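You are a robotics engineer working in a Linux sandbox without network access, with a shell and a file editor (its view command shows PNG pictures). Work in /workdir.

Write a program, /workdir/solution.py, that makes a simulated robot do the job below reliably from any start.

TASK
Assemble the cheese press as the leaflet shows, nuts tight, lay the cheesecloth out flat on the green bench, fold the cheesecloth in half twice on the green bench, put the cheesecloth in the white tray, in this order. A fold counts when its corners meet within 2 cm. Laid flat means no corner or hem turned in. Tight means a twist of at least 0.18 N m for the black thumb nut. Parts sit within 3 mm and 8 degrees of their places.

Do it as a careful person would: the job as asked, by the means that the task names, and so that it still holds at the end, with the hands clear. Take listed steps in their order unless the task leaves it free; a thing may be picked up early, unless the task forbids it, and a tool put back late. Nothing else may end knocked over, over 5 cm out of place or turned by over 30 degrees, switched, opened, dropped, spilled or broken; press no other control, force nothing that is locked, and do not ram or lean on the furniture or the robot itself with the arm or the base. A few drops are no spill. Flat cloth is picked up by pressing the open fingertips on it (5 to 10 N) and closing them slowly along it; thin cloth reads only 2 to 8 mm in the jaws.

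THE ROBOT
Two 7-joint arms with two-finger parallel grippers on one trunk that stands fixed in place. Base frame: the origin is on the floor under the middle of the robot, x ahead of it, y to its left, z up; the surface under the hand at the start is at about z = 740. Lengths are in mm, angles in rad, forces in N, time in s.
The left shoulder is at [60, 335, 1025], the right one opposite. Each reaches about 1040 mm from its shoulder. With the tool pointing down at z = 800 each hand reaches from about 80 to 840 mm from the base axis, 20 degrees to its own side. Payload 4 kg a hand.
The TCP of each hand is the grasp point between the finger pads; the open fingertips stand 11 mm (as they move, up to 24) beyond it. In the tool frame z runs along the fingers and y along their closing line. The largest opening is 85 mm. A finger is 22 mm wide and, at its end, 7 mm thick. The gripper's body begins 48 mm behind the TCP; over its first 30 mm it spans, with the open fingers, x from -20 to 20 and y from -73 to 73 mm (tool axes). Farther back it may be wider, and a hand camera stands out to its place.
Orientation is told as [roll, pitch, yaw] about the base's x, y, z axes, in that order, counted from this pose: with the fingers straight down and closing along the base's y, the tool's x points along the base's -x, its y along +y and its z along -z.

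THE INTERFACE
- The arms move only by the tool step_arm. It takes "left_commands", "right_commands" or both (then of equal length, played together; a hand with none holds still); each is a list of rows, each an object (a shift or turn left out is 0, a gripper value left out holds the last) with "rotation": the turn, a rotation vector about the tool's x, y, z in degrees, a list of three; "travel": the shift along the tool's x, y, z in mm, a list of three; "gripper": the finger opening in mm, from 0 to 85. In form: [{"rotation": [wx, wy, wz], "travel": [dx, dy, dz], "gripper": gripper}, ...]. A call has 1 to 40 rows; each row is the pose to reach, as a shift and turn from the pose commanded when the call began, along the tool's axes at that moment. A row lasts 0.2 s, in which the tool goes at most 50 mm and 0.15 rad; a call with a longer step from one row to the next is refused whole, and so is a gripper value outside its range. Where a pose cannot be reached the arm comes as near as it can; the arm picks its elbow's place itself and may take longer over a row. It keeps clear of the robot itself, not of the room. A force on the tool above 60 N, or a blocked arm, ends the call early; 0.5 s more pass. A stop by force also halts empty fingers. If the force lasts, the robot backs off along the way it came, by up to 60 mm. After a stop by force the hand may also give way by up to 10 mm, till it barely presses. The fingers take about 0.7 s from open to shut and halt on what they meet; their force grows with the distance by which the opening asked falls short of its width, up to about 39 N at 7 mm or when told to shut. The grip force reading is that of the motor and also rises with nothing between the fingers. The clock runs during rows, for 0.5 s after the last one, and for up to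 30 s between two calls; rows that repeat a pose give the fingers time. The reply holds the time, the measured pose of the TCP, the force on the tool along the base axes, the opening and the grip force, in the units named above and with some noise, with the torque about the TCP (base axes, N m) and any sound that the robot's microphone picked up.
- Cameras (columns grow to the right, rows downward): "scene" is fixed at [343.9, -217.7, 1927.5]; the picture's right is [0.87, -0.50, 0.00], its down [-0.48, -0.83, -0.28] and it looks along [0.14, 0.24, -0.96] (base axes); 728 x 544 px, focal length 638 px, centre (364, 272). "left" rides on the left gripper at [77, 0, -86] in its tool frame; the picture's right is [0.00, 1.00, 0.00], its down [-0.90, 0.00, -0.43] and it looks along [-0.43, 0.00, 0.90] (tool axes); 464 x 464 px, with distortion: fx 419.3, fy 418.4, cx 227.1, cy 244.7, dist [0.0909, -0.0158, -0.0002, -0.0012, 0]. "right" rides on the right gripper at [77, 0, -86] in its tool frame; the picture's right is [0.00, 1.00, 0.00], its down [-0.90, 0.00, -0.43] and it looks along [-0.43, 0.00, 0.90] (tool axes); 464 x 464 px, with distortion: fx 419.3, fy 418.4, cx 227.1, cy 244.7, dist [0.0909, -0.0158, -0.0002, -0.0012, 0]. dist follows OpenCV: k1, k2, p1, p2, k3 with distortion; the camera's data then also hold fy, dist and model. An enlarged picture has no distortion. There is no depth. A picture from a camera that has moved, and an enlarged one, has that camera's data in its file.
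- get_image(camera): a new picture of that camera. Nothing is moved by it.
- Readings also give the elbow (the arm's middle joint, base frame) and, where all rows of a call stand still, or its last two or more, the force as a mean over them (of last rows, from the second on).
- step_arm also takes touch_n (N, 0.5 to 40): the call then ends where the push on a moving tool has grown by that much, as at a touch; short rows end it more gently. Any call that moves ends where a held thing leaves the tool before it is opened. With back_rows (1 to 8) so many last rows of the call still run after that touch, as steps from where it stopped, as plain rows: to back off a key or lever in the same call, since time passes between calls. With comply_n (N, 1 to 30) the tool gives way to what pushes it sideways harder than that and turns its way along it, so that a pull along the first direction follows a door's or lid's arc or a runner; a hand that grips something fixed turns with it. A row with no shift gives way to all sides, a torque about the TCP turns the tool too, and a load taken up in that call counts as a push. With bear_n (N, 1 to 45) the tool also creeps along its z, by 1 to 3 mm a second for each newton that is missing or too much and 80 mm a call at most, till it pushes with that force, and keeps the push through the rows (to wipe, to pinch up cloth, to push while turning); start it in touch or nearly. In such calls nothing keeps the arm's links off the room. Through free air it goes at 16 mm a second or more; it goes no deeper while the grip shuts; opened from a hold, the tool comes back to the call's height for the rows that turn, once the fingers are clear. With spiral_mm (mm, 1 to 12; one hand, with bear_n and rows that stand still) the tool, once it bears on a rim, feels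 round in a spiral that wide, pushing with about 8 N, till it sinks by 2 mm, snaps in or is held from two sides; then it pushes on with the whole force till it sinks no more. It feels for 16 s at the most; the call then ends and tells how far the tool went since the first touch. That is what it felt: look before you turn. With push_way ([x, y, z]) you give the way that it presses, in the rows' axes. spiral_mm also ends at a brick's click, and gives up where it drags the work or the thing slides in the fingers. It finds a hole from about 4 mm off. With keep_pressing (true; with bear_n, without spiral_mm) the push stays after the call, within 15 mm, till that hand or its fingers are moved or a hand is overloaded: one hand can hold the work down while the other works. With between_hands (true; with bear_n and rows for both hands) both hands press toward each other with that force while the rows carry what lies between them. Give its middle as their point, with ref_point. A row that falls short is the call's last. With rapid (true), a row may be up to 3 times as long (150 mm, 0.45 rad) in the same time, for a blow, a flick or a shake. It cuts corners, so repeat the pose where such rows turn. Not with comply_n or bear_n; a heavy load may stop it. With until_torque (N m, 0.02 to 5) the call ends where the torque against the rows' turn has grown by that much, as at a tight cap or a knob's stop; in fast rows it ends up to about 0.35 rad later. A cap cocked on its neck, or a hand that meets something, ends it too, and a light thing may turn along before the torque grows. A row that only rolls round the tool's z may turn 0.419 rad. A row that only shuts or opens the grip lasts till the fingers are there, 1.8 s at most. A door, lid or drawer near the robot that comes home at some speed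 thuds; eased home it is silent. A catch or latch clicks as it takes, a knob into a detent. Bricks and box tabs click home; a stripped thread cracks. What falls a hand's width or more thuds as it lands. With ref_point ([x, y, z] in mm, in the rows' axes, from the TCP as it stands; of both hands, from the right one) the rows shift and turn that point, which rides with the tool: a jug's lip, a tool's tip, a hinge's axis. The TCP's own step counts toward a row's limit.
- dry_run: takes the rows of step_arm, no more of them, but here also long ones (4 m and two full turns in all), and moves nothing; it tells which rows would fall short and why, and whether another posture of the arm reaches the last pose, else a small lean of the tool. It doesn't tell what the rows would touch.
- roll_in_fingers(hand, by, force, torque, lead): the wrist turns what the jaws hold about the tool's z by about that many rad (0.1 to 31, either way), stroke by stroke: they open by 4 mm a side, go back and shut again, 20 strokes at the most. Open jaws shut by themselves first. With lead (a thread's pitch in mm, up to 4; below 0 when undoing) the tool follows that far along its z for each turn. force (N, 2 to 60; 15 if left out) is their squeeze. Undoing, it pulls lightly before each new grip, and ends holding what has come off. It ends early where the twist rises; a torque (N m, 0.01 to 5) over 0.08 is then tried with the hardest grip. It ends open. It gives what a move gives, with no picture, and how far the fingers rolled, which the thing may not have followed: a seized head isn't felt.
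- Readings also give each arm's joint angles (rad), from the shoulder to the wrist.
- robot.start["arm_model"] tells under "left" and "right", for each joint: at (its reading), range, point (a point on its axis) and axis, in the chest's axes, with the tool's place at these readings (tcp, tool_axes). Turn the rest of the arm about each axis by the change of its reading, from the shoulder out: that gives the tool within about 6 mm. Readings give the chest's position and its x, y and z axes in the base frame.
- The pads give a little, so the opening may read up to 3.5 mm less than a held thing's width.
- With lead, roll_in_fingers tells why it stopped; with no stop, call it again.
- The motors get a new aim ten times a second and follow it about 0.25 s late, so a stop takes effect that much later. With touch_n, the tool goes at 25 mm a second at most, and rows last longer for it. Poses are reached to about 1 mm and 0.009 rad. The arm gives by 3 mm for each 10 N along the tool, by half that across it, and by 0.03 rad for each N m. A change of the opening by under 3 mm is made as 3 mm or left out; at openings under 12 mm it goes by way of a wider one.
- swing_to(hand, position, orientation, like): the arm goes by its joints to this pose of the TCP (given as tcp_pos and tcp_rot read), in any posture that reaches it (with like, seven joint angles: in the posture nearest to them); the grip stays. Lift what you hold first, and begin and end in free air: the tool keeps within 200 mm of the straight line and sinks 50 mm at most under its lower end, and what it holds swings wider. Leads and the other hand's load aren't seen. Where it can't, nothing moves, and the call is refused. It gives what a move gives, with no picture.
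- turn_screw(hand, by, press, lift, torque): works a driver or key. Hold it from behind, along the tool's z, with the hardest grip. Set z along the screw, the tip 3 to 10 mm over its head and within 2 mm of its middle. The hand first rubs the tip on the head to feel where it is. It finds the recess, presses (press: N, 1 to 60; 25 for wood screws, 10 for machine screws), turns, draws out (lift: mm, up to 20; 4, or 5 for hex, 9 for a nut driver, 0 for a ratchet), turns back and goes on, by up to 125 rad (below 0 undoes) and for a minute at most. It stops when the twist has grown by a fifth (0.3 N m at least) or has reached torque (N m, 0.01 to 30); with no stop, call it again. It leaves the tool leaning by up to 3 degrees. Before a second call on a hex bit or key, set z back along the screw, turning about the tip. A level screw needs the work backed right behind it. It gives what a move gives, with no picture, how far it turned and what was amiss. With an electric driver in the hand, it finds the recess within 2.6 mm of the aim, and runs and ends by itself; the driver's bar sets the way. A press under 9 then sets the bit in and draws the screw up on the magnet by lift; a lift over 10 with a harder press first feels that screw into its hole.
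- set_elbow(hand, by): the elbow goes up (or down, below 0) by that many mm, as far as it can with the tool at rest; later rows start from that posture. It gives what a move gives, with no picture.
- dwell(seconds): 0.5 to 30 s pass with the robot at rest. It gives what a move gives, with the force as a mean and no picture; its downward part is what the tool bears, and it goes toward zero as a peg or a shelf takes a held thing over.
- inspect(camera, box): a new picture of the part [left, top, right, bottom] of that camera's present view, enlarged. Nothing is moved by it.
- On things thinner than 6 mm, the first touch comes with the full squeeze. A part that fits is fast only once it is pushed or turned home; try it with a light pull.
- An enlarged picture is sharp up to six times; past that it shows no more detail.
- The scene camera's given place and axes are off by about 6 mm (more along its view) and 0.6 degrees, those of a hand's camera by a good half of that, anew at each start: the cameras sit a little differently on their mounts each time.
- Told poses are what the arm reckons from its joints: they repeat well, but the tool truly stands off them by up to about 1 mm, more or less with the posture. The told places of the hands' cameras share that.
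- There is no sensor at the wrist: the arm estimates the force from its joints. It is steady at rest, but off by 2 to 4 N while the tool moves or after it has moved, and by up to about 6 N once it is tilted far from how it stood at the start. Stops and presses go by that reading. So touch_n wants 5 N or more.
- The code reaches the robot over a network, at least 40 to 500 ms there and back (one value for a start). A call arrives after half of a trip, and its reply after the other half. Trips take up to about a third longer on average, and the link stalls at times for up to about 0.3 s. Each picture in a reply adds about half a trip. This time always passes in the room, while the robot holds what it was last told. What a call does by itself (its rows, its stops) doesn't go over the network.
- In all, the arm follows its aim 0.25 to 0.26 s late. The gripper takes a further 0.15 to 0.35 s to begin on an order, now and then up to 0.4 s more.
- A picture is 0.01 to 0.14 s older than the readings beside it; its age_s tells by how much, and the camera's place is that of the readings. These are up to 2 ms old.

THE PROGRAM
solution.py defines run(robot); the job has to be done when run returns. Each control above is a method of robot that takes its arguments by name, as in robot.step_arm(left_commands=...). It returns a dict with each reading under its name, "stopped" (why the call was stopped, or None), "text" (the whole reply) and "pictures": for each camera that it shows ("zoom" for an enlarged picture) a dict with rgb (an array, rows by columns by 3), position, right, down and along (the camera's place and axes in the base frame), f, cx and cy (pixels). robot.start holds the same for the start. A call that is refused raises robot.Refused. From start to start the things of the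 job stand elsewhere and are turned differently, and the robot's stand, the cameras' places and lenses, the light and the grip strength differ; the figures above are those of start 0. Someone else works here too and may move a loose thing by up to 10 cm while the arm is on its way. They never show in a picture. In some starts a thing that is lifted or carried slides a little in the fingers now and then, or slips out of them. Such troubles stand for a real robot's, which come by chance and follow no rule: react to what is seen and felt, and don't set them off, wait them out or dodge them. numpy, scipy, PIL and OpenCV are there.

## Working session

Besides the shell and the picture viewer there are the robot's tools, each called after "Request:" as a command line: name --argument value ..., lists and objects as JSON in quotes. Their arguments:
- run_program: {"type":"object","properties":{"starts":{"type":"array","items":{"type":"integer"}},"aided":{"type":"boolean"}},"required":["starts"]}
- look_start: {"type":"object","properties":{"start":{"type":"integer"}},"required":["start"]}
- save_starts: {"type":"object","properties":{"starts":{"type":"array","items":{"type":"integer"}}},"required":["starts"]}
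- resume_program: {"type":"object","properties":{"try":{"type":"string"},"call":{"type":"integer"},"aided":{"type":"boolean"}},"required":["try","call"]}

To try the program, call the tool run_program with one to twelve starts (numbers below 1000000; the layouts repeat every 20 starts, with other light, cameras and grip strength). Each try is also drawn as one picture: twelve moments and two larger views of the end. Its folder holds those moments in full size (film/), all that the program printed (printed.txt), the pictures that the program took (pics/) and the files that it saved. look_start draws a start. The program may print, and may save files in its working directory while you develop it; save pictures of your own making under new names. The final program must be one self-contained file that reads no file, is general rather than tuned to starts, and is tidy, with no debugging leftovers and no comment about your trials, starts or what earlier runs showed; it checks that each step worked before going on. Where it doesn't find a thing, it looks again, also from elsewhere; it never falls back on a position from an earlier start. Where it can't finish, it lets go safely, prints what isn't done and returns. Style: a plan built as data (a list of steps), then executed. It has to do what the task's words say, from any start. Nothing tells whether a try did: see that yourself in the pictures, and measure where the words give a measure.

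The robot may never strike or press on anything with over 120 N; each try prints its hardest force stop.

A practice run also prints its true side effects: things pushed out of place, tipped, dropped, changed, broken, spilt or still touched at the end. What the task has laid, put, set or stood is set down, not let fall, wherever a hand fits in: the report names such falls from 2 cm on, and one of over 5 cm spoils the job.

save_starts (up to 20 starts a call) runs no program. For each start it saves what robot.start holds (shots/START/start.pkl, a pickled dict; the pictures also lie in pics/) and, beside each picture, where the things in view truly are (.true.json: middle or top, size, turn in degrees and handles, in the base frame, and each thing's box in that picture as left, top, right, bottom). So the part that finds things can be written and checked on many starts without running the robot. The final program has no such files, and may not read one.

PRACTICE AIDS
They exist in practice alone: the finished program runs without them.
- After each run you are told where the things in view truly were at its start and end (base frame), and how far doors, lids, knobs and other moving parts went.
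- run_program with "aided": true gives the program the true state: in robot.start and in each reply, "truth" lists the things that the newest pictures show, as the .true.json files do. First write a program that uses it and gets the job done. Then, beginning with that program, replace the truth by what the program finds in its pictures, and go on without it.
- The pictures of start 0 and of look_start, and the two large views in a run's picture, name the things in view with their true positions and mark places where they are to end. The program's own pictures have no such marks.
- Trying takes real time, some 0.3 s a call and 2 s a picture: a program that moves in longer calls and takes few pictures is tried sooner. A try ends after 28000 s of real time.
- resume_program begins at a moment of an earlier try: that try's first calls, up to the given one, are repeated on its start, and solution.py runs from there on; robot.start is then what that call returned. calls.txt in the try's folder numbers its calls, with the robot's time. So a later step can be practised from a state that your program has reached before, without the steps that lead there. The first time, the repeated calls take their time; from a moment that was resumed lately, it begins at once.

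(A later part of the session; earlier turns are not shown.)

```bash
cd /workdir; cat dev/60_fold.py
```

```text
# ---------------------------------------------------------------- the cloth: laying it flat

FLAT_LANE = Lane(160, 175, 160, 160, vec(480, 0, 0), hands=((0, 145, 70), (115, 115, 60)))
STRIP_LANE = Lane(105, 100, 180, 185, vec(420, 0, 0), hands=((157, 135, 49), (85, 185, 30)))
TRAY_AREA = vec(560, -340, BENCH), 240
TRAY_PLAY = 17.0


def see_tray(job):
    for tray in find_from_afar(job.overview, TRAY, *TRAY_AREA)[:1]:
        return tray
    raise Trouble("the tray was not found")


def slide_tray(job, shift):
    """Draws the tray along the bench, with the right hand's open fingers inside its leading wall."""
    job.survey()
    tray = see_tray(job)
    way = along(nearest_yaw(tray.yaw, heading(shift), PI / 2))
    inside = Nip(tray.p + way * 85 + UP * 10, heading(way) + PI / 2, -1 if way[1] > 0 else 1).opened("right", 85)
    come_over(job, {"right": inside}, 85)
    job.arms.lower("right", inside.p[2], speed=60)
    job.arms.move("right", job.arms.aim["right"].shifted(way * (TRAY_PLAY + norm(shift))), speed=40)
    job.arms.move("right", job.arms.aim["right"].shifted(-way * 10), speed=60)
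    lift_off(job, ["right"], 70)
    job.survey()
    job.tray_aside += at_height(see_tray(job).p - tray.p, 0)


def make_room(job):
    """Slides the tray aside if the bench is too narrow for the cloth."""
    job.survey()
    if not norm(job.tray_aside) and min(lane.find(job)[1] for lane in (FLAT_LANE, STRIP_LANE)) < 14:
        slide_tray(job, vec(0, -55, 0))


def return_tray(job):
    if norm(job.tray_aside) > 20:
        slide_tray(job, -job.tray_aside)
    if norm(job.tray_aside) > 30:
        raise Trouble("the tray is not back in its place")


def draw_out(job, sheet):
    """Hangs the cloth by its near corners and draws it along the bench. Returns where the hands let it go.

    Of a folded cloth only the upper layer is taken, with both fingers on it.
    """
    def line(x, z, slack=0.0, splay=0.0):
        return {hand: Nip(lane.place(vec(x, (CLOTH / 2 - 36 - slack) * side, z)), lane.yaw + side * PI / 2, -side, splay)
                for hand, side in SIDE.items()}

    if job.folded and sheet.size[1] < 0.8 * CLOTH:
        raise Trouble("the cloth's corners cannot be told apart")
    lane, _ = FLAT_LANE.find(job)
    nips = {}
    for hand, corner in zip(HANDS, sheet.corners[2:]):
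        out = heading(sum(sheet.hems(corner))) + PI - SIDE[hand] * PI / 4
        nips[hand] = Nip(at_height(corner, BENCH) + along(out - SIDE[hand] * PI / 2) * 6, out, -SIDE[hand])
    held = scoop(job, nips, opening=40, force=7, outside=-8 if job.folded else 3)
    near = lane.local(np.mean([nip.point for nip in held.values()], axis=0))[0]
    carry(job, posed(held, up=36), speed=100)
    carry(job, *map(posed, (line(near + 40, 135, 5), line(40, 320), line(200, 320, splay=-0.2))), speed=200, rest=1)
    job.folded = False
    check_holding(job)
    carry(job, *map(posed, (line(200, 296, splay=-0.2), line(-20, 46), line(-70, 13), line(-141, 11))), speed=150, rest=1)
    carry(job, posed(line(-146, 8)), speed=80)
    open_along(job, {hand: lane.R[:, 1] * side for hand, side in SIDE.items()}, 46)
    lift_off(job)
    return line(-146, 0)


def smooth_corner(job, sheet, hand, nip):
    """Wipes out the ridge that the hand has left at its corner, if the corner has not sprung out by itself."""
    local = Frame(nip.point, about_z(nip.out)).local(sheet.outline)
    reach = local[np.abs(local[:, 1] + 4 * nip.camera) < 9, 0].max(initial=0)
    if not 5 < reach < 30:
        return
    astride = {face: nip.moved(reach + face - 15) for face in (8, -9)}
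    come_over(job, {hand: astride[8].opened(hand, 30)}, 30)
    carry(job, {hand: astride[8].moved(up=21).opened(hand, 30)}, speed=100, rest=2)
    carry(job, *({hand: astride[-9].moved(up=up).opened(hand, 30)} for up in (4, 1)), speed=60)
    wipe_outward(job, {hand: astride[-9]}, 30, 30 + min(46 - reach, 42))


def pull_taut(job, sheet):
    """Presses near the far left and near right corners and slides them apart."""
    inward = -sheet.frame.R[:, 0] - sheet.frame.R[:, 1]
    spots = {"left": sheet.corners[1] + inward * 40, "right": sheet.corners[3] - inward * 8}
    yaws = {"left": sheet.frame.yaw + PI / 2, "right": easy_yaw("right", spots["right"])}
    apart = unit(spots["left"] - spots["right"])
    press_at(job, {hand: tips_at(hand, at_height(spots[hand], BENCH), yaws[hand]) for hand in HANDS}, 0, 5)
    job.arms.play({hand: [job.arms.aim[hand].shifted(apart * side * way) for way in (*np.linspace(3, 12, 4), 12)]
                   for hand, side in SIDE.items()}, bear_n=5)
    lift_off(job)


def lay_flat(job):
    ends = draw_out(job, see_cloth(job, closely=True))
    smooth_corner(job, see_cloth(job), "right", ends["right"])
    pull_taut(job, see_cloth(job))
    if not see_cloth(job).lies_flat:
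        raise Trouble("the cloth does not lie flat")


# ---------------------------------------------------------------- the cloth: folding it and putting it away

STRIP = vec(156, 315)
STACK = vec(160, 155)


def fold_once(job):
    """Hangs the cloth by its middle line, so that the halves fall together, and lays it down away from the robot."""
    def line(frame, x, z, roll=0.0):
        return {hand: Nip(frame.place(vec(x, (half + 2) * side, z)), frame.yaw, -side).pose(hand, -0.55 * roll)
                for hand, side in SIDE.items()}

    half, hang, end = CLOTH / 2 - 27, CLOTH / 2 - 16, CLOTH / 4 - 24
    sheet = see_cloth(job, closely=True)
    if not sheet.measures(CLOTH, 14):
        raise Spoilt("the cloth no longer lies flat")
    lane, _ = STRIP_LANE.find(job)
    left, right = (np.mean(sheet.span(0, y), axis=0) for y in (130, -130))
    across = np.mean(sheet.span(1, 0), axis=0) - sheet.frame.p
    middle = Frame(at_height((left + right) / 2 + across, BENCH + 2), about_z((heading(left - right) - PI / 2 + sheet.frame.yaw) / 2))
    nips = {hand: Nip(middle.place(vec(2, half * side, 0)), middle.yaw, -side) for hand, side in SIDE.items()}
    pinch(job, nips, opening=50, force=8, ease=14)
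    carry(job, line(middle, 0, 23), line(middle, 0, hang + 49), speed=130)
    carry(job, line(lane, end - hang - 85, hang + 51), speed=130, rest=2)
    check_holding(job)
    carry(job, line(lane, end - hang - 85, hang - 2), line(lane, end - hang - 15, hang - 27),
          line(lane, end - 50, 45, 0.7), line(lane, end - 12, 12, 1), line(lane, end, 8, 1), speed=120, rest=1)
    job.folded = True
    ahead, aims = lane.R[:, 0], job.arms.aim
    open_along(job, dict.fromkeys(HANDS, ahead + UP * 0.52), 30)
    carry(job, *({hand: within_reach(hand, aims[hand].shifted(shift)) for hand in HANDS}
                 for shift in (ahead * 14, ahead * 24 + UP * 30)), speed=100)
    strip = see_cloth(job)
    if not strip.measures(STRIP, 7.5) or max(map(strip.corner_gap, strip.corners[2:])) > 17:
        raise Spoilt("the corners do not meet")


def end_nips(far, near, out, splay):
    """The places for both hands, back to back, at the end of the strip that has these corners."""
    inward = unit(near - far)
    return {"left": Nip(at_height(near - inward * 138, BENCH), out, 1, 0.2),
            "right": Nip(at_height(near - inward * 26, BENCH), out, -1, splay)}


def corner_shift(job, known, outward):
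    """How far from its known place the right hand's camera shows the cloth's corner that points outward."""
    view = job.look("right")
    pixels = np.concatenate([np.zeros((0, 2)), *contours_of(close_cloth_mask(view))])
    offsets = view.on_level(pixels[view.shows(pixels, 3)], CLOTH_TOP) - known
    offsets = offsets[np.linalg.norm(offsets, axis=1) < 36]
    return offsets[np.argmax(offsets @ outward)] if len(offsets) > 40 else np.zeros(3)


def smooth_end(job, ends):
    """Wipes out, toward the end of the cloth, the ridges that the hands have left there."""
    behind = {hand: Nip(end.point, end.out + PI, -end.camera, end.splay).moved(-74) for hand, end in ends.items()}
    carry(job, {hand: nip.moved(up=55).opened(hand, 0) for hand, nip in behind.items()}, grip=0, rest=3)
    carry(job, *({hand: nip.moved(up=up).opened(hand, 0) for hand, nip in behind.items()} for up in (22, 12, 7, 4)), speed=100)
    wipe_outward(job, behind, 0, 85)


def fold_again(job):
    """Carries the right end of the strip over onto its left end and smooths it down there."""
    def goals_at(shift):
        return end_nips(far_left + shift + ahead * 4, near_left + shift + ahead * 4, out, 0.12)

    def stage(share, up):
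        return posed({hand: held[hand].toward(goals[hand].moved(short), share) for hand in HANDS}, up=up)

    opening, outside, short = 50, 7, 36
    strip = see_cloth(job)
    if not strip.measures(STRIP, 16):
        raise Spoilt("the first fold has come apart")
    far_right, far_left, near_left, near_right = strip.corners
    ahead, left, _ = strip.frame.R.T
    out = strip.frame.yaw - PI / 2
    nips, goals = end_nips(far_right, near_right, out, max(0.0, -0.05 - 0.7 * strip.frame.yaw)), goals_at(0)
    come_over(job, posed(nips, outside - opening / 2), opening)
    camera_error = corner_shift(job, near_right, -ahead - left)
    held = scoop(job, nips, opening, 14, outside, thickness=2, ease=18)
    top = 0.42 * (norm(goals["left"].point - held["left"].point) - short)
    carry(job, stage(0.04, 18), stage(0.42, top), stage(0.58, top), stage(0.9, 42), speed=110, rest=1)
    check_holding(job)
    goals = goals_at(corner_shift(job, near_left + camera_error, left - ahead))
    carry(job, stage(0.95, 26), stage(1, 12), speed=60, rest=1)
    open_along(job, dict.fromkeys(HANDS, left), 40)
    lift_off(job, by=48)
    smooth_end(job, goals)
    if not see_cloth(job).measures(STACK, 30):
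        raise Spoilt("the ends do not meet")


def put_in_tray(job):
    """Takes the folded cloth by its spine and draws it over the tray's rim, so that its layers trail in order."""
    def place(x, z):
        return {"right": Nip(tray.p + along(way) * x + UP * z, way, 1).pose("right")}

    stack = see_cloth(job)
    tray = see_tray(job)
    spine = Nip(at_height(stack.span(1, 0)[0], BENCH), stack.frame.yaw - PI / 2, 1)
    way = nearest_yaw(tray.yaw, (spine.out + heading(tray.p - spine.point)) / 2, PI / 2)
    held = scoop(job, {"right": spine}, opening=26, force=12, outside=5, thickness=2.5)
    carry(job, posed(held, 12, 22), posed(held, 45, 72), speed=70)
    check_holding(job)
    carry(job, place(-150, 72), place(-70, 72), place(0, 60), place(35, 30), place(45, 14), speed=80, rest=1)
    check_holding(job)
    open_along(job, {"right": along(way)}, 36)
    lift_off(job, held, 70)
    if np.abs(tray.local(see_cloth(job).outline)[:, :2]).max() > 128:
        raise Trouble("the cloth does not lie inside the tray")
```

```bash
cd /workdir; cat dev/50_cloth.py
```

```text
# ---------------------------------------------------------------- the cloth: seeing it

CLOTH = 310.0
CLOTH_TOP = BENCH + 3
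CORNERS = ((1, -1), (1, 1), (-1, 1), (-1, -1))


@dataclass
class Sheet:
    """The cloth from above: its outline, and the rectangle that fits it, with x about away from the robot."""
    outline: np.ndarray
    frame: Frame
    size: np.ndarray

    @staticmethod
    def of(outline):
        yaw = wrap(math.radians(cv2.minAreaRect(outline[:, :2].astype(np.float32))[2]), PI / 2)
        frame = Frame(outline.mean(axis=0), about_z(yaw))
        for _ in range(3):
            local, turns, ends = frame.local(outline), [], []
            for axis in (0, 1):
                across = local[:, 1 - axis]
                middle = np.abs(across) < 0.8 * np.percentile(np.abs(across), 90)
                for side in (-1, 1):
                    edge = middle & (local[:, axis] * side > 0)
                    slope, end = np.polyfit(across[edge], local[edge, axis], 1)
                    turns.append((slope if axis else -slope, edge.sum()))
                    ends.append(end)
            ends = np.reshape(ends, (2, 2))
            turn = np.average([turn for turn, _ in turns], weights=[count ** 2.0 for _, count in turns])
            frame = frame @ Frame(vec(*ends.mean(axis=1), 0), about_z(turn))
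        return Sheet(outline, frame, ends[:, 1] - ends[:, 0])

    @property
    def corners(self):
        """Far right, far left, near left and near right."""
        local = self.frame.local(self.outline)[:, :2]
        return self.outline[[np.argmax(local @ signs) for signs in CORNERS]]

    def span(self, axis, place):
        """The two ends of the cloth along one of its axes, on the line that is this far from its middle."""
        local = self.frame.local(self.outline)
        halves = [local[local[:, axis] * side > 0] for side in (-1, 1)]
        misses = [np.abs(half[:, 1 - axis] - place) for half in halves]
        return [self.frame.place(half[miss < miss.min() + 15].mean(axis=0)) for half, miss in zip(halves, misses)]

    def hems(self, corner):
        """The directions of the two edges that leave this corner."""
        offsets = self.outline - corner
        distance = np.linalg.norm(offsets, axis=1)
        ways = (offsets / np.maximum(distance, 1)[:, None])[(distance > 15) & (distance < 42)]
        sides = np.cross(ways.mean(axis=0), ways)[:, 2] > 0
        return unit(ways[sides].mean(axis=0)), unit(ways[~sides].mean(axis=0))

    def corner_gap(self, corner):
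        """How far apart the outline shows the layers' corners near this one."""
        line = ndimage.gaussian_filter1d(self.outline[:, :2], 1.5, axis=0, mode="wrap")
        step = max(1, round(3 / np.linalg.norm(np.diff(line, axis=0), axis=1).mean()))
        ways = np.arctan2(*(np.roll(line, -step, axis=0) - line).T)
        bend = wrap(ways - np.roll(ways, step))
        bend *= np.sign(bend.sum())
        sharp = (bend > 0.45) & (bend == ndimage.maximum_filter1d(bend, 2 * step + 1, mode="wrap"))
        tips = line[sharp & (np.linalg.norm(line - corner[:2], axis=1) < 55)]
        return max((norm(a - b) for a in tips for b in tips), default=0.0)

    def measures(self, size, tolerance):
        return np.abs(self.size - size).max() < tolerance

    @property
    def lies_flat(self):
        return self.measures(CLOTH, 12) and all(np.dot(*self.hems(corner)) > -0.42 for corner in self.corners)


def cloth_mask(view):
    tints = view.bench_tints(1.2)
    return cleaned((tints[..., 1] < -0.15) & (-tints[..., 1] > 0.62 * tints[..., 0]) & (tints[..., 2] > -0.6), 5)


def close_cloth_mask(view):
    """The cloth in a close picture, with the rim at which a sheen hides its colour."""
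    tints, coloured = view.bench_tints(1.2), cloth_mask(view) > 0
    body = cleaned(coloured, 25) > 0
    if not body.any():
        return body
    redness, blueness, _ = np.median(tints[body], axis=0)
    pale = (tints[..., 0] > 0.7 * redness) & (tints[..., 1] < 0.3 * blueness) & (tints[..., 2] > -0.3)
    return cleaned((ndimage.distance_transform_edt(~body) < 20) & (coloured | pale), 5)


def cloth_outline(view):
    for contour in contours_of(cloth_mask(view))[:1]:
        outline = view.on_level(contour, CLOTH_TOP)
        if cv2.contourArea(outline[:, :2].astype(np.float32)) > 0.1 * CLOTH ** 2:
            return outline
    raise Trouble("the cloth was not found")


def see_cloth(job, closely=False):
    """The cloth as the scene camera shows it. A closer look with the left hand first corrects that camera."""
    rough = cloth_outline(job.survey())
    low, high = rough.min(axis=0), rough.max(axis=0)
    view = job.zoom((low + high) / 2, *((high - low)[:2] / 2 + 30))
    if closely:
        sheet = Sheet.of(cloth_outline(view))
        yaw = nearest_yaw(sheet.frame.yaw, easy_yaw("left", sheet.frame.p), PI / 2)
        above = Pose(at_height(sheet.frame.p + along(yaw) * 60, 1070), yaw, 0.44 * np.cross(UP, along(yaw)))
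        job.arms.swing("left", within_reach("left", above))
        job.arms.grip("left", 0)
        nearby = Sheet(cloth_outline(job.look("left")), sheet.frame, sheet.size)
        for pixel, seen, true in zip(job.scene.pixels(sheet.corners), sheet.corners, nearby.corners):
            if norm(seen - true) < 25:
                job.add_landmark(job.scene.on_level(pixel, CLOTH_TOP), true)
        view.remount(job.mounts["scene"])
        job.arms.park()
    return Sheet.of(cloth_outline(view))


@dataclass
class Lane:
    """The bench that a move needs: how far it goes each way from the cloth's middle, and where that is best.

    hands are (x, y, radius) discs in which a hand comes down lower than the press stands.
    """
    back: float
    ahead: float
    left: float
    right: float
    wanted: np.ndarray
    hands: tuple

    def find(self, job):
        """The frame near the wanted place that has most bare bench round the lane, and how much that is."""
        room = job.room(cv2.dilate(cloth_mask(job.overview), np.ones((7, 7), np.uint8)))
        press = np.min([np.linalg.norm(GROUND - job.base.place(vec(x, 0, 0)), axis=-1) for x in range(-80, 81, 20)], axis=0) - 18
        spots = [(room, x, y, 0) for x in np.linspace(-self.back, self.ahead, 25) for y in (-self.right, self.left)]
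        spots += [(room, x, y, 0) for x in (-self.back, 0, self.ahead) for y in np.linspace(-self.right, self.left, 25)]
        spots += [(press, *disc) for disc in self.hands]
        distance = np.linalg.norm(GROUND - at_height(self.wanted, BENCH), axis=-1)
        choices = []
        for yaw in np.radians(np.arange(-20, 21, 4)):
            spare = np.min([ndimage.shift(free, -(about_z(yaw) @ vec(x, y, 0))[:2] / GRID, order=0, cval=-50) - radius
                            for free, x, y, radius in spots], axis=0)
            rating = np.minimum(spare, 16) - 0.0008 * distance ** 2 - 12 * abs(yaw)
            best = np.unravel_index(rating.argmax(), rating.shape)
            choices.append((rating[best], Frame(GROUND[best], about_z(yaw)), spare[best]))
        return max(choices, key=lambda choice: choice[0])[1:]


# ---------------------------------------------------------------- the cloth: holding it

TIP = fingertip(0)


def tips_at(hand, point, yaw, lean=np.zeros(3)):
    """The pose in which the shut fingertips are at the point, leaning more if the arm needs that."""
    lean = within_reach(hand, Pose(point + turned(lean) @ UP * TIP, yaw, lean)).lean
    return Pose(point + turned(lean) @ UP * TIP, yaw, lean)


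@dataclass
class Nip:
    """A hand's place at a ridge of cloth: where its shut fingertips are, and which way is out across the ridge.

    camera is 1 or -1 for the way along the ridge that the hand's camera is on; splay leans the wrist that way.
    """
    point: np.ndarray
    out: float
    camera: float
    splay: float = 0.0

    @property
    def ridge(self):
        return along(self.out + self.camera * PI / 2)

    def pose(self, hand, roll=0.0):
        """With a roll, the wrist leans inward across the ridge."""
        yaw = nearest_yaw(heading(self.ridge) + PI, easy_yaw(hand, self.point))
        lean = turned(np.cross(along(self.out), UP) * roll) @ turned(np.cross(UP, self.ridge) * self.splay)
        level = Pose.of(Frame(self.point, lean @ about_z(yaw) @ FINGERS_DOWN), yaw)
        return tips_at(hand, self.point, level.yaw, level.lean)

    def opened(self, hand, gap):
        """The pose in which the lowest edges of the open fingers are at the nip's height."""
        pose = self.pose(hand)
        return pose.shifted(UP * 11 * math.sin(norm(pose.lean)) + pose.frame.R[:, 2] * (TIP - fingertip(gap)))

    def moved(self, outward=0.0, up=0.0):
        return Nip(self.point + along(self.out) * outward + UP * up, self.out, self.camera, self.splay)

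    def toward(self, other, share):
        return Nip(self.point + (other.point - self.point) * share, self.out + wrap(other.out - self.out) * share,
                   self.camera, self.splay + (other.splay - self.splay) * share)


def posed(nips, outward=0.0, up=0.0, roll=0.0):
    return {hand: nip.moved(outward, up).pose(hand, roll) for hand, nip in nips.items()}


def carry(job, *stages, **options):
    """Moves the hands together through stages, each of which has a pose for every one of them."""
    job.arms.move_both({hand: [stage[hand] for stage in stages] for hand in stages[0]}, **options)


def come_over(job, poses, opening):
    """Brings the hands through free air to a little above these poses."""
    arms = job.arms
    middle = np.mean([pose.p for pose in poses.values()], axis=0)
    for hand in sorted(poses, key=lambda hand: -poses[hand].p[0]):
        if norm((arms.aim[hand].p - poses[hand].p)[:2]) > 200:
            arms.rise(TRAVEL_Z, [hand])
            aside = poses[hand].shifted(unit(at_height(poses[hand].p - middle, 0)) * 30)
            try:
                arms.swing(hand, within_reach(hand, aside.at(TRAVEL_Z)))
            except Trouble:
                arms.travel(hand, within_reach(hand, aside.at(TRAVEL_Z)))
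    carry(job, {hand: pose.shifted(UP * 60) for hand, pose in poses.items()}, grip=opening)


def pinch(job, nips, opening, force, ease, sweep=False, thickness=0.0):
    """Presses the open fingers on the cloth and shuts them slowly. From the gap ease on, they no longer press.

    With sweep the inner finger stays put. The hand rolls so that it stands higher than the outer one by thickness.
    """
    def pose(hand, gap, reach):
        shut = nips[hand].moved((gap - opening) / 2 * sweep, thickness / 2).pose(hand, -thickness / (max(gap, 14) + 7))
        return shut.shifted(UP * 11 * math.sin(norm(shut.lean)) + shut.frame.R[:, 2] * (TIP - reach))

    arms, reach = job.arms, fingertip(opening)
    touch = {hand: pose(hand, opening, reach) for hand in nips}
    come_over(job, touch, opening)
    carry(job, *({hand: touch[hand].shifted(UP * rise) for hand in nips} for rise in (40, 8, 4, 1)), grip=opening)
    bear_down(job, nips, force)
    gaps = [*np.linspace(opening, ease, math.ceil((opening - ease) / 6) + 1)[1:], ease, ease, ease]
    arms.play({hand: [pose(hand, gap, 0.3 * reach + 0.7 * fingertip(gap + 6)).shifted(arms.aim[hand].p - touch[hand].p)
                      for gap in gaps] for hand in nips}, gaps, bear_n=force)
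    job.pinched_at = touch
    arms.play({hand: [arms.aim[hand].shifted(UP * 1.5)] * 6 for hand in nips}, [ease, ease, 0, 0, 0, 0])
    check_holding(job)


def holds_cloth(job, hand):
    return 0.7 < job.arms.gap(hand) < 16


def check_holding(job):
    for hand in job.pinched_at:
        if not holds_cloth(job, hand):
            raise Trouble(f"the {hand} hand does not hold the cloth")


def scoop(job, nips, opening, force, outside, thickness=0.0, ease=14.0):
    """One finger pins the cloth and the other, from outside the edge, pushes the edge up against it. Returns the holds."""
    pinch(job, {hand: nip.moved(outside - opening / 2) for hand, nip in nips.items()}, opening, force, ease, True, thickness)
    return {hand: nip.moved(outside - opening + ease / 2) for hand, nip in nips.items()}


def open_along(job, ways, opening):
    """Opens the fingers while each hand moves its way by half the opening."""
    arms = job.arms
    gaps = [*np.linspace(14, opening, math.ceil((opening - 14) / 8) + 1), opening]
    arms.play({hand: [arms.aim[hand].shifted(way * gap / 2) for gap in gaps] for hand, way in ways.items()}, gaps)
    job.pinched_at = {}


def lift_off(job, hands=HANDS, by=34.0):
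    arms = job.arms
    carry(job, {hand: within_reach(hand, arms.aim[hand].shifted(UP * by)) for hand in hands}, speed=100)


def bear_down(job, hands, force):
    job.arms.play({hand: [job.arms.aim[hand]] * 4 for hand in hands}, bear_n=force)


def press_at(job, poses, opening, force):
    """Brings the fingertips down on the cloth in these poses."""
    come_over(job, poses, opening)
    carry(job, *({hand: pose.shifted(UP * up) for hand, pose in poses.items()} for up in (30, 16, 8, 3)), grip=opening)
    bear_down(job, poses, force)


def wipe_outward(job, nips, first, last, force=6.0):
    """The fingers press at the nips, open by first. The inner one stays there while the outer one wipes outward."""
    def pose(hand, gap):
        return nips[hand].moved((gap - first) / 2).opened(hand, gap)

    arms = job.arms
    bear_down(job, nips, force)
    start = max(first + 6, 13)
    gaps = [*np.linspace(start, last, math.ceil((last - start) / 6) + 1)] + [last] * 2
    arms.play({hand: [pose(hand, gap).shifted(arms.aim[hand].p - pose(hand, first).p) for gap in gaps] for hand in nips},
              gaps, bear_n=force)
    lift_off(job, nips)
```

```bash
cd /workdir; cat dev/10_core.py dev/35_job.py dev/80_exec.py
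```

```text
"""Assemble the cheese press, then spread, fold and put away the cheesecloth.

Lengths are in mm and angles in rad, in the robot's base frame unless a name says otherwise.
"""
import math
from dataclasses import dataclass, field

import cv2
import numpy as np
from scipy import ndimage
from scipy.optimize import least_squares
from scipy.spatial.transform import Rotation

PI = math.pi
HANDS = ("left", "right")
SIDE = {"left": 1.0, "right": -1.0}
UP = np.array([0.0, 0.0, 1.0])
FINGERS_DOWN = np.diag([-1.0, 1.0, -1.0])
BENCH = 740.0
TRAVEL_Z = 975.0


class Trouble(Exception):
    """A step did not work out; it may be tried again."""


class Spoilt(Trouble):
    """The work of earlier steps is lost too."""


# ---------------------------------------------------------------- geometry

def vec(*values):
    return np.array(values, float)


def norm(v):
    return float(np.linalg.norm(v))


def unit(v):
    return np.asarray(v, float) / max(norm(v), 1e-9)


def at_height(point, z):
    return vec(point[0], point[1], z)


def heading(v):
    return math.atan2(v[1], v[0])


def along(angle):
    return vec(math.cos(angle), math.sin(angle), 0.0)


def wrap(angle, period=2 * PI):
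    return (angle + period / 2) % period - period / 2


def turned(rotvec):
    return Rotation.from_rotvec(rotvec).as_matrix()


def about_z(angle):
    return turned(UP * angle)


def rotvec_of(matrix):
    return Rotation.from_matrix(matrix).as_rotvec()


def swing(a, b):
    """The smallest rotation, as a vector, that takes direction a to direction b."""
    axis = np.cross(a, b)
    return unit(axis) * math.atan2(norm(axis), float(np.dot(a, b)))


@dataclass
class Frame:
    """A rigid placement: origin p, and the axes as the columns of R."""
    p: np.ndarray
    R: np.ndarray = field(default_factory=lambda: np.eye(3))

    def __matmul__(self, other):
        return Frame(self.p + self.R @ other.p, self.R @ other.R)

    def inverse(self):
        return Frame(-self.R.T @ self.p, self.R.T)

    def place(self, points):
        return np.asarray(points, float) @ self.R.T + self.p

    def local(self, points):
        return (np.asarray(points, float) - self.p) @ self.R

    def nudged(self, step):
        return Frame(self.p + step[:3], turned(step[3:6]) @ self.R)

    @property
    def yaw(self):
        return heading(self.R[:, 0])

    @property
    def tilt(self):
        return math.acos(min(1.0, abs(self.R[2, 2])))


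@dataclass
class Pose:
    """A tool pose. Its yaw is not wrapped: 0 and 2 pi are the two ends of the wrist's travel."""
    p: np.ndarray
    yaw: float = PI
    lean: np.ndarray = field(default_factory=lambda: np.zeros(3))

    @staticmethod
    def of(frame, near_yaw):
        lean = swing(-UP, frame.R[:, 2])
        yaw = heading((turned(-lean) @ frame.R @ FINGERS_DOWN)[:, 0])
        return Pose(frame.p.copy(), near_yaw + wrap(yaw - near_yaw), lean)

    @property
    def frame(self):
        return Frame(self.p, turned(self.lean) @ about_z(self.yaw) @ FINGERS_DOWN)

    def shifted(self, shift):
        return Pose(self.p + shift, self.yaw, self.lean)

    def at(self, z):
        return Pose(at_height(self.p, z), self.yaw, self.lean)

    def toward(self, other, share):
        return Pose(self.p + (other.p - self.p) * share, self.yaw + (other.yaw - self.yaw) * share,
                    self.lean + (other.lean - self.lean) * share)


def shoulder(hand):
    return vec(60.0, 335.0 * SIDE[hand], 1025.0)


def easy_yaw(hand, point):
    """The yaw at which the wrist is in the middle of its travel over this point."""
    return PI + heading(point - shoulder(hand))


def nearest_yaw(yaw, wanted, period=2 * PI):
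    return wanted + wrap(yaw - wanted, period)


def stretch(hand, pose):
    """How far the wrist is from the shoulder in this pose."""
    return norm(pose.p - 310 * pose.frame.R[:, 2] - shoulder(hand))


def within_reach(hand, pose):
    """The pose, leaning toward the shoulder or away from it as far as the arm needs."""
    inward = np.cross(UP, unit(at_height(shoulder(hand) - pose.p, 0)))
    way = inward if stretch(hand, pose) > 500 else -inward
    for angle in np.arange(0, 1.2, 0.02):
        leaning = Pose(pose.p, pose.yaw, pose.lean + way * angle)
        if 248 < stretch(hand, leaning) < 724:
            break
    return leaning


# ---------------------------------------------------------------- the arms

class Arms:
    """Moves the two arms in base-frame poses and keeps their latest readings."""

    def __init__(self, robot):
        self.robot = robot
        self.reading = robot.start
        self.aim = {}
        for hand in HANDS:
            self.resync(hand)

    def call(self, name, **arguments):
        try:
            reply = getattr(self.robot, name)(**arguments)
        except self.robot.Refused as refusal:
            raise Trouble(f"{name} was refused: {refusal}") from refusal
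        if "left_tcp_pos" in reply:
            self.reading = reply
        return reply

    def tool(self, hand):
        turn = Rotation.from_euler("xyz", self.reading[hand + "_tcp_rot"]).as_matrix()
        return Frame(vec(*self.reading[hand + "_tcp_pos"]), turn @ FINGERS_DOWN)

    def joints(self, hand):
        return vec(*self.reading[hand + "_joint angles"])

    def gap(self, hand):
        return float(self.reading[hand + "_finger_gap"])

    def force(self, hand):
        return vec(*self.reading.get(hand + "_mean force", self.reading[hand + "_ft_force"]))

    def resync(self, hand):
        """Takes the measured pose as the aim. The last joint tells how far the wrist is wound."""
        tool = self.tool(hand)
        self.aim[hand] = Pose.of(tool, easy_yaw(hand, tool.p) - SIDE[hand] * self.joints(hand)[6])

    def rows(self, hand, poses, grips=None):
        start = self.aim[hand].frame.inverse()
        rows = []
        for i, pose in enumerate(poses):
            step = start @ pose.frame
            rows.append({"travel": step.p.tolist(), "rotation": np.degrees(rotvec_of(step.R)).tolist()})
            if grips is not None and grips[i] is not None:
                rows[-1]["gripper"] = float(grips[i])
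        return rows

    def play(self, paths, grips=None, **options):
        """Runs one pose a row for each hand in paths. Returns why it was stopped, or None."""
        for first in range(0, len(next(iter(paths.values()))), 40):
            part = slice(first, first + 40)
            commands = {hand + "_commands": self.rows(hand, path[part], grips and grips[part])
                        for hand, path in paths.items()}
            reply = self.call("step_arm", **commands, **options)
            stopped = reply["stopped"] or ("out of reach" if "out of reach" in reply["text"] else None)
            for hand, path in paths.items():
                self.aim[hand] = path[part][-1]
                if stopped or "bear_n" in options:
                    self.resync(hand)
            if stopped:
                return stopped
        return None

    def trace(self, routes, speed):
        """Cuts routes (equally many way poses for each hand) into rows."""
        paths = {hand: [] for hand in routes}
        here = {hand: self.aim[hand] for hand in routes}
        for goals in zip(*routes.values()):
            count = 1
            for hand, goal in zip(routes, goals):
                turn = abs(goal.yaw - here[hand].yaw) + norm(goal.lean - here[hand].lean)
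                count = max(count, math.ceil(norm(goal.p - here[hand].p) / (0.2 * speed)), math.ceil(turn / 0.14))
            for hand, goal in zip(routes, goals):
                paths[hand] += [here[hand].toward(goal, (i + 1) / count) for i in range(count)]
                here[hand] = goal
        return paths

    def move_both(self, routes, speed=230.0, grip=None, rest=0, **options):
        paths = self.trace(routes, speed)
        paths = {hand: path + path[-1:] * rest for hand, path in paths.items()}
        count = len(next(iter(paths.values())))
        return self.play(paths, None if grip is None else [grip] * count, **options)

    def move(self, hand, *route, **options):
        return self.move_both({hand: route}, **options)

    def grip(self, hand, opening):
        return self.play({hand: [self.aim[hand]] * 2}, [opening] * 2)

    def settle(self, hand, pose):
        """Goes to the pose and takes out what the readings show of the remaining error."""
        self.move(hand, pose, speed=100)
        for _ in range(3):
            tool, aim = Pose.of(self.tool(hand), pose.yaw), self.aim[hand]
            if norm((tool.p - pose.p)[:2]) < 0.3 and abs(tool.yaw - pose.yaw) < 0.003:
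                return
            self.move(hand, Pose(aim.p + pose.p - tool.p, aim.yaw + pose.yaw - tool.yaw, aim.lean))

    def lower(self, hand, z, touch=7.0, speed=25.0):
        """Feels its way straight down to z. Returns how far above z it ended."""
        self.move(hand, self.aim[hand].at(z), speed=speed, touch_n=touch)
        return self.tool(hand).p[2] - z

    def press_down(self, paths, force, grips=None, **options):
        """Runs the paths while the hands push down with this force."""
        frame = self.aim[next(iter(paths))].frame
        return self.play(paths, grips, bear_n=force, push_way=(frame.R.T @ -UP).tolist(), **options)

    def crossing(self, hand, pose, height):
        """A route to the pose that goes up to this height, across and down."""
        here = self.aim[hand]
        top = [here.at(max(here.p[2], height)), pose.at(max(pose.p[2], height))]
        return [within_reach(hand, way) for way in top] + [pose]

    def travel(self, hand, pose, height=TRAVEL_Z, **options):
        stopped = self.move(hand, *self.crossing(hand, pose, height), **options)
        if stopped and norm(self.tool(hand).p - pose.p) > 8:
            raise Trouble(f"the {hand} hand did not get through: {stopped}")

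    def swing(self, hand, pose):
        """Goes to the pose by the joints, through free air, and ends with the elbow a little outward."""
        bearing = SIDE[hand] * heading(pose.p - shoulder(hand))
        twist = SIDE[hand] * (pose.yaw - easy_yaw(hand, pose.p))
        turn = Rotation.from_matrix(pose.frame.R @ FINGERS_DOWN).as_euler("xyz")
        self.call("swing_to", hand=hand, position=pose.p.tolist(), orientation=turn.tolist(),
                  like=[-bearing - 0.5, 0.6, -0.7, 1.4, 0.35, 1.3, -twist - 0.3])
        self.resync(hand)

    def rise(self, height, hands=HANDS):
        low = [hand for hand in hands if self.aim[hand].p[2] < height - 5]
        if low:
            self.move_both({hand: [within_reach(hand, self.aim[hand].at(height))] for hand in low})

    def park(self, hands=HANDS):
        """Takes the arms out of the scene camera's way."""
        spots = {hand: Pose(vec(400, 620 * SIDE[hand], 1020), PI + 0.7 * SIDE[hand]) for hand in hands}
        away = [hand for hand in hands if norm(self.aim[hand].p - spots[hand].p) > 8]
        self.rise(TRAVEL_Z, away)
        for hand in sorted(away, key=lambda hand: self.aim[hand].p[0]):
            try:
                self.swing(hand, spots[hand])
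            except Trouble:
                self.move(hand, within_reach(hand, self.aim[hand].shifted(vec(0, 200 * SIDE[hand], 0))))
                self.swing(hand, spots[hand])


# ---------------------------------------------------------------- what the robot knows

GRID = 5.0
GROUND = np.stack(np.meshgrid(np.arange(200, 900, GRID), np.arange(-400, 600, GRID), BENCH, indexing="ij"), -1)[:, :, 0]


class Job:
    """The arms, the cameras and what has been found so far."""

    def __init__(self, robot):
        self.arms = Arms(robot)
        self.scene = View(self.arms.call("get_image", camera="scene")["pictures"]["scene"])
        self.mounts = {camera: np.zeros(6) for camera in ("scene", *HANDS)}
        self.landmarks = []
        self.overview = None
        self.base = None
        self.fitted = []
        self.loose_nuts = []
        self.carried = None
        self.wound = {-ROD_X: 0.0, ROD_X: 0.0}
        self.tray_aside = np.zeros(3)
        self.pinched_at = {}
        self.folded = False

    def look(self, hand):
        picture = self.arms.call("get_image", camera=hand)["pictures"][hand]
        return View(picture, self.mounts[hand], [(fingers(self.arms.gap(hand)), self.arms.tool(hand))])

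    def zoom(self, centre, half_x, half_y):
        """An enlarged scene picture of this part of the bench."""
        corners = [at_height(centre, BENCH + 20) + vec(a * half_x, b * half_y, 0) for a in (-1, 1) for b in (-1, 1)]
        pixels = self.scene.pixels(np.array(corners))
        box = np.clip([*pixels.min(0), *pixels.max(0)], 0, [*self.scene.size] * 2)
        reply = self.arms.call("inspect", camera="scene", box=[int(value) for value in box])
        return View(reply["pictures"]["zoom"], self.mounts["scene"])

    def survey(self):
        """Parks the arms and takes a picture of the whole bench."""
        self.arms.park()
        self.overview = View(self.arms.call("get_image", camera="scene")["pictures"]["scene"], self.mounts["scene"])
        return self.overview

    def add_landmark(self, seen, true):
        """Corrects the scene camera by a point that it showed at seen and a hand's camera at true."""
        self.scene.remount(self.mounts["scene"])
        self.landmarks.append((self.scene.pixels(seen), true))
        pixels, points = (np.array(part) for part in zip(*self.landmarks))

        def misses(mount):
            self.scene.remount(mount)
            return np.r_[np.arcsinh((self.scene.pixels(points) - pixels).ravel() / 0.7), mount / (2 * MOUNT_DOUBT)]

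        self.mounts["scene"] = least_squares(misses, np.zeros(6), x_scale=MOUNT_DOUBT).x
        self.scene.remount(self.mounts["scene"])

    def room(self, also_free=None):
        """For each place of GROUND, how far it is from all but bare bench; below zero where it is covered."""
        pixels = self.overview.pixels(GROUND)
        tints = sample(self.overview.bench_tints(2.0), pixels)
        bare = (tints[..., 0] < 0.17) & (np.abs(tints[..., 1] + 0.02) < 0.1)
        if also_free is not None:
            bare |= sample(also_free, pixels) > 0
        bare = np.pad(cleaned(bare & self.overview.shows(pixels)), 1)
        return GRID * (ndimage.distance_transform_edt(bare) - ndimage.distance_transform_edt(1 - bare))[1:-1, 1:-1]

    def free_spot(self, footprint):
        """A level frame on bare bench in the left hand's easy reach, with room for these (x, radius) discs."""
        room = self.room()
        distance = np.linalg.norm((GROUND - shoulder("left"))[..., :2], axis=-1)
        awkward = 0.5 * np.maximum(np.abs(distance - 470) - 170, 0) + 0.01 * distance
        for rod in rods_of(self.base):
            awkward += np.maximum(125 - np.linalg.norm(GROUND - rod, axis=-1), 0)
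        choices = []
        for yaw in np.arange(12) * PI / 12:
            spare = np.min([ndimage.shift(room, -along(yaw)[:2] * x / GRID, order=0) - radius for x, radius in footprint], axis=0)
            rating = np.minimum(spare, 20) - awkward
            choices.append((rating.max(), GROUND.reshape(-1, 3)[rating.argmax()], yaw))
        _, place, yaw = max(choices, key=lambda choice: choice[0])
        return Frame(place, about_z(yaw))


# ---------------------------------------------------------------- the plan

@dataclass
class Step:
    """One step of the plan. Its action checks its own result and raises Trouble if that is not right.

    If the trouble has spoilt earlier work, the plan goes back by so many steps.
    """
    name: str
    action: object
    arguments: tuple = ()
    back: int = 0
    tries: int = 4


PLAN = [
    Step("find the base", find_base),
    Step("bring the base within reach", bring_in_reach),
    Step("stand the hoop on the base", install, (HOOP_PART,)),
    Step("put the follower in the hoop", install, (FOLLOWER_PART,)),
    Step("put the bar on the rods", install, (BAR_PART,)),
    Step("start the first nut", install, (NUT_PART, -ROD_X)),
    Step("start the second nut", install, (NUT_PART, ROD_X)),
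    Step("tighten the nuts", tighten_nuts),
    Step("make room for the cloth", make_room),
    Step("lay the cloth out flat", lay_flat, tries=6),
    Step("fold the cloth in half", fold_once, back=1),
    Step("fold the cloth in half again", fold_again, back=2),
    Step("put the tray back in its place", return_tray),
    Step("put the cloth in the tray", put_in_tray),
]


def recover(job):
    """Sets down what is carried and takes the hands up, open, from wherever they were stopped."""
    arms = job.arms
    for hand in HANDS:
        arms.resync(hand)
    if job.carried is not None:
        part = job.carried[0]
        arms.grip("left", 0)
        if arms.gap("left") > part.width - 3.5:
            set_down(job)
        job.carried = None
    pinched_at, job.pinched_at = job.pinched_at, {}
    if any(holds_cloth(job, hand) and arms.aim[hand].p[2] > pose.p[2] + 25 for hand, pose in pinched_at.items()):
        carry(job, *({hand: pose.shifted(UP * up) for hand, pose in pinched_at.items()} for up in (70, 20)), speed=100)
    if "right_still pressing with" in arms.reading:
        release_base(job)
    for hand in HANDS:
        if arms.tool(hand).p[2] < 930:
            arms.grip(hand, min(85.0, max(arms.gap(hand) + 14, 30)))
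            arms.move(hand, within_reach(hand, arms.aim[hand].at(950)), speed=120)


def attempt(job, name, action, *arguments):
    """Runs the action. Returns the trouble that it met, or None."""
    try:
        action(job, *arguments)
    except (Trouble, ValueError, TypeError, IndexError) as trouble:
        print(f"{name}: {trouble}")
        return trouble
    return None


def execute(job, plan):
    """Carries out the steps in their order, trying again after trouble. Returns those that are not done."""
    index, failures = 0, [0] * len(plan)
    while index < len(plan):
        step = plan[index]
        trouble = attempt(job, step.name, step.action, *step.arguments)
        if trouble is None:
            index += 1
            continue
        attempt(job, "let go", recover)
        failures[index] += 1
        if failures[index] >= step.tries:
            break
        if isinstance(trouble, Spoilt):
            index -= step.back
    return plan[index:]


def run(robot):
    job = Job(robot)
    left_over = execute(job, PLAN)
    if left_over:
        attempt(job, "put the tray back", return_tray)
        attempt(job, "let go", recover)
        print("Not done: " + "; ".join(step.name for step in left_over))
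    else:
        print("Done: the press is assembled and the folded cloth lies in the tray.")
```

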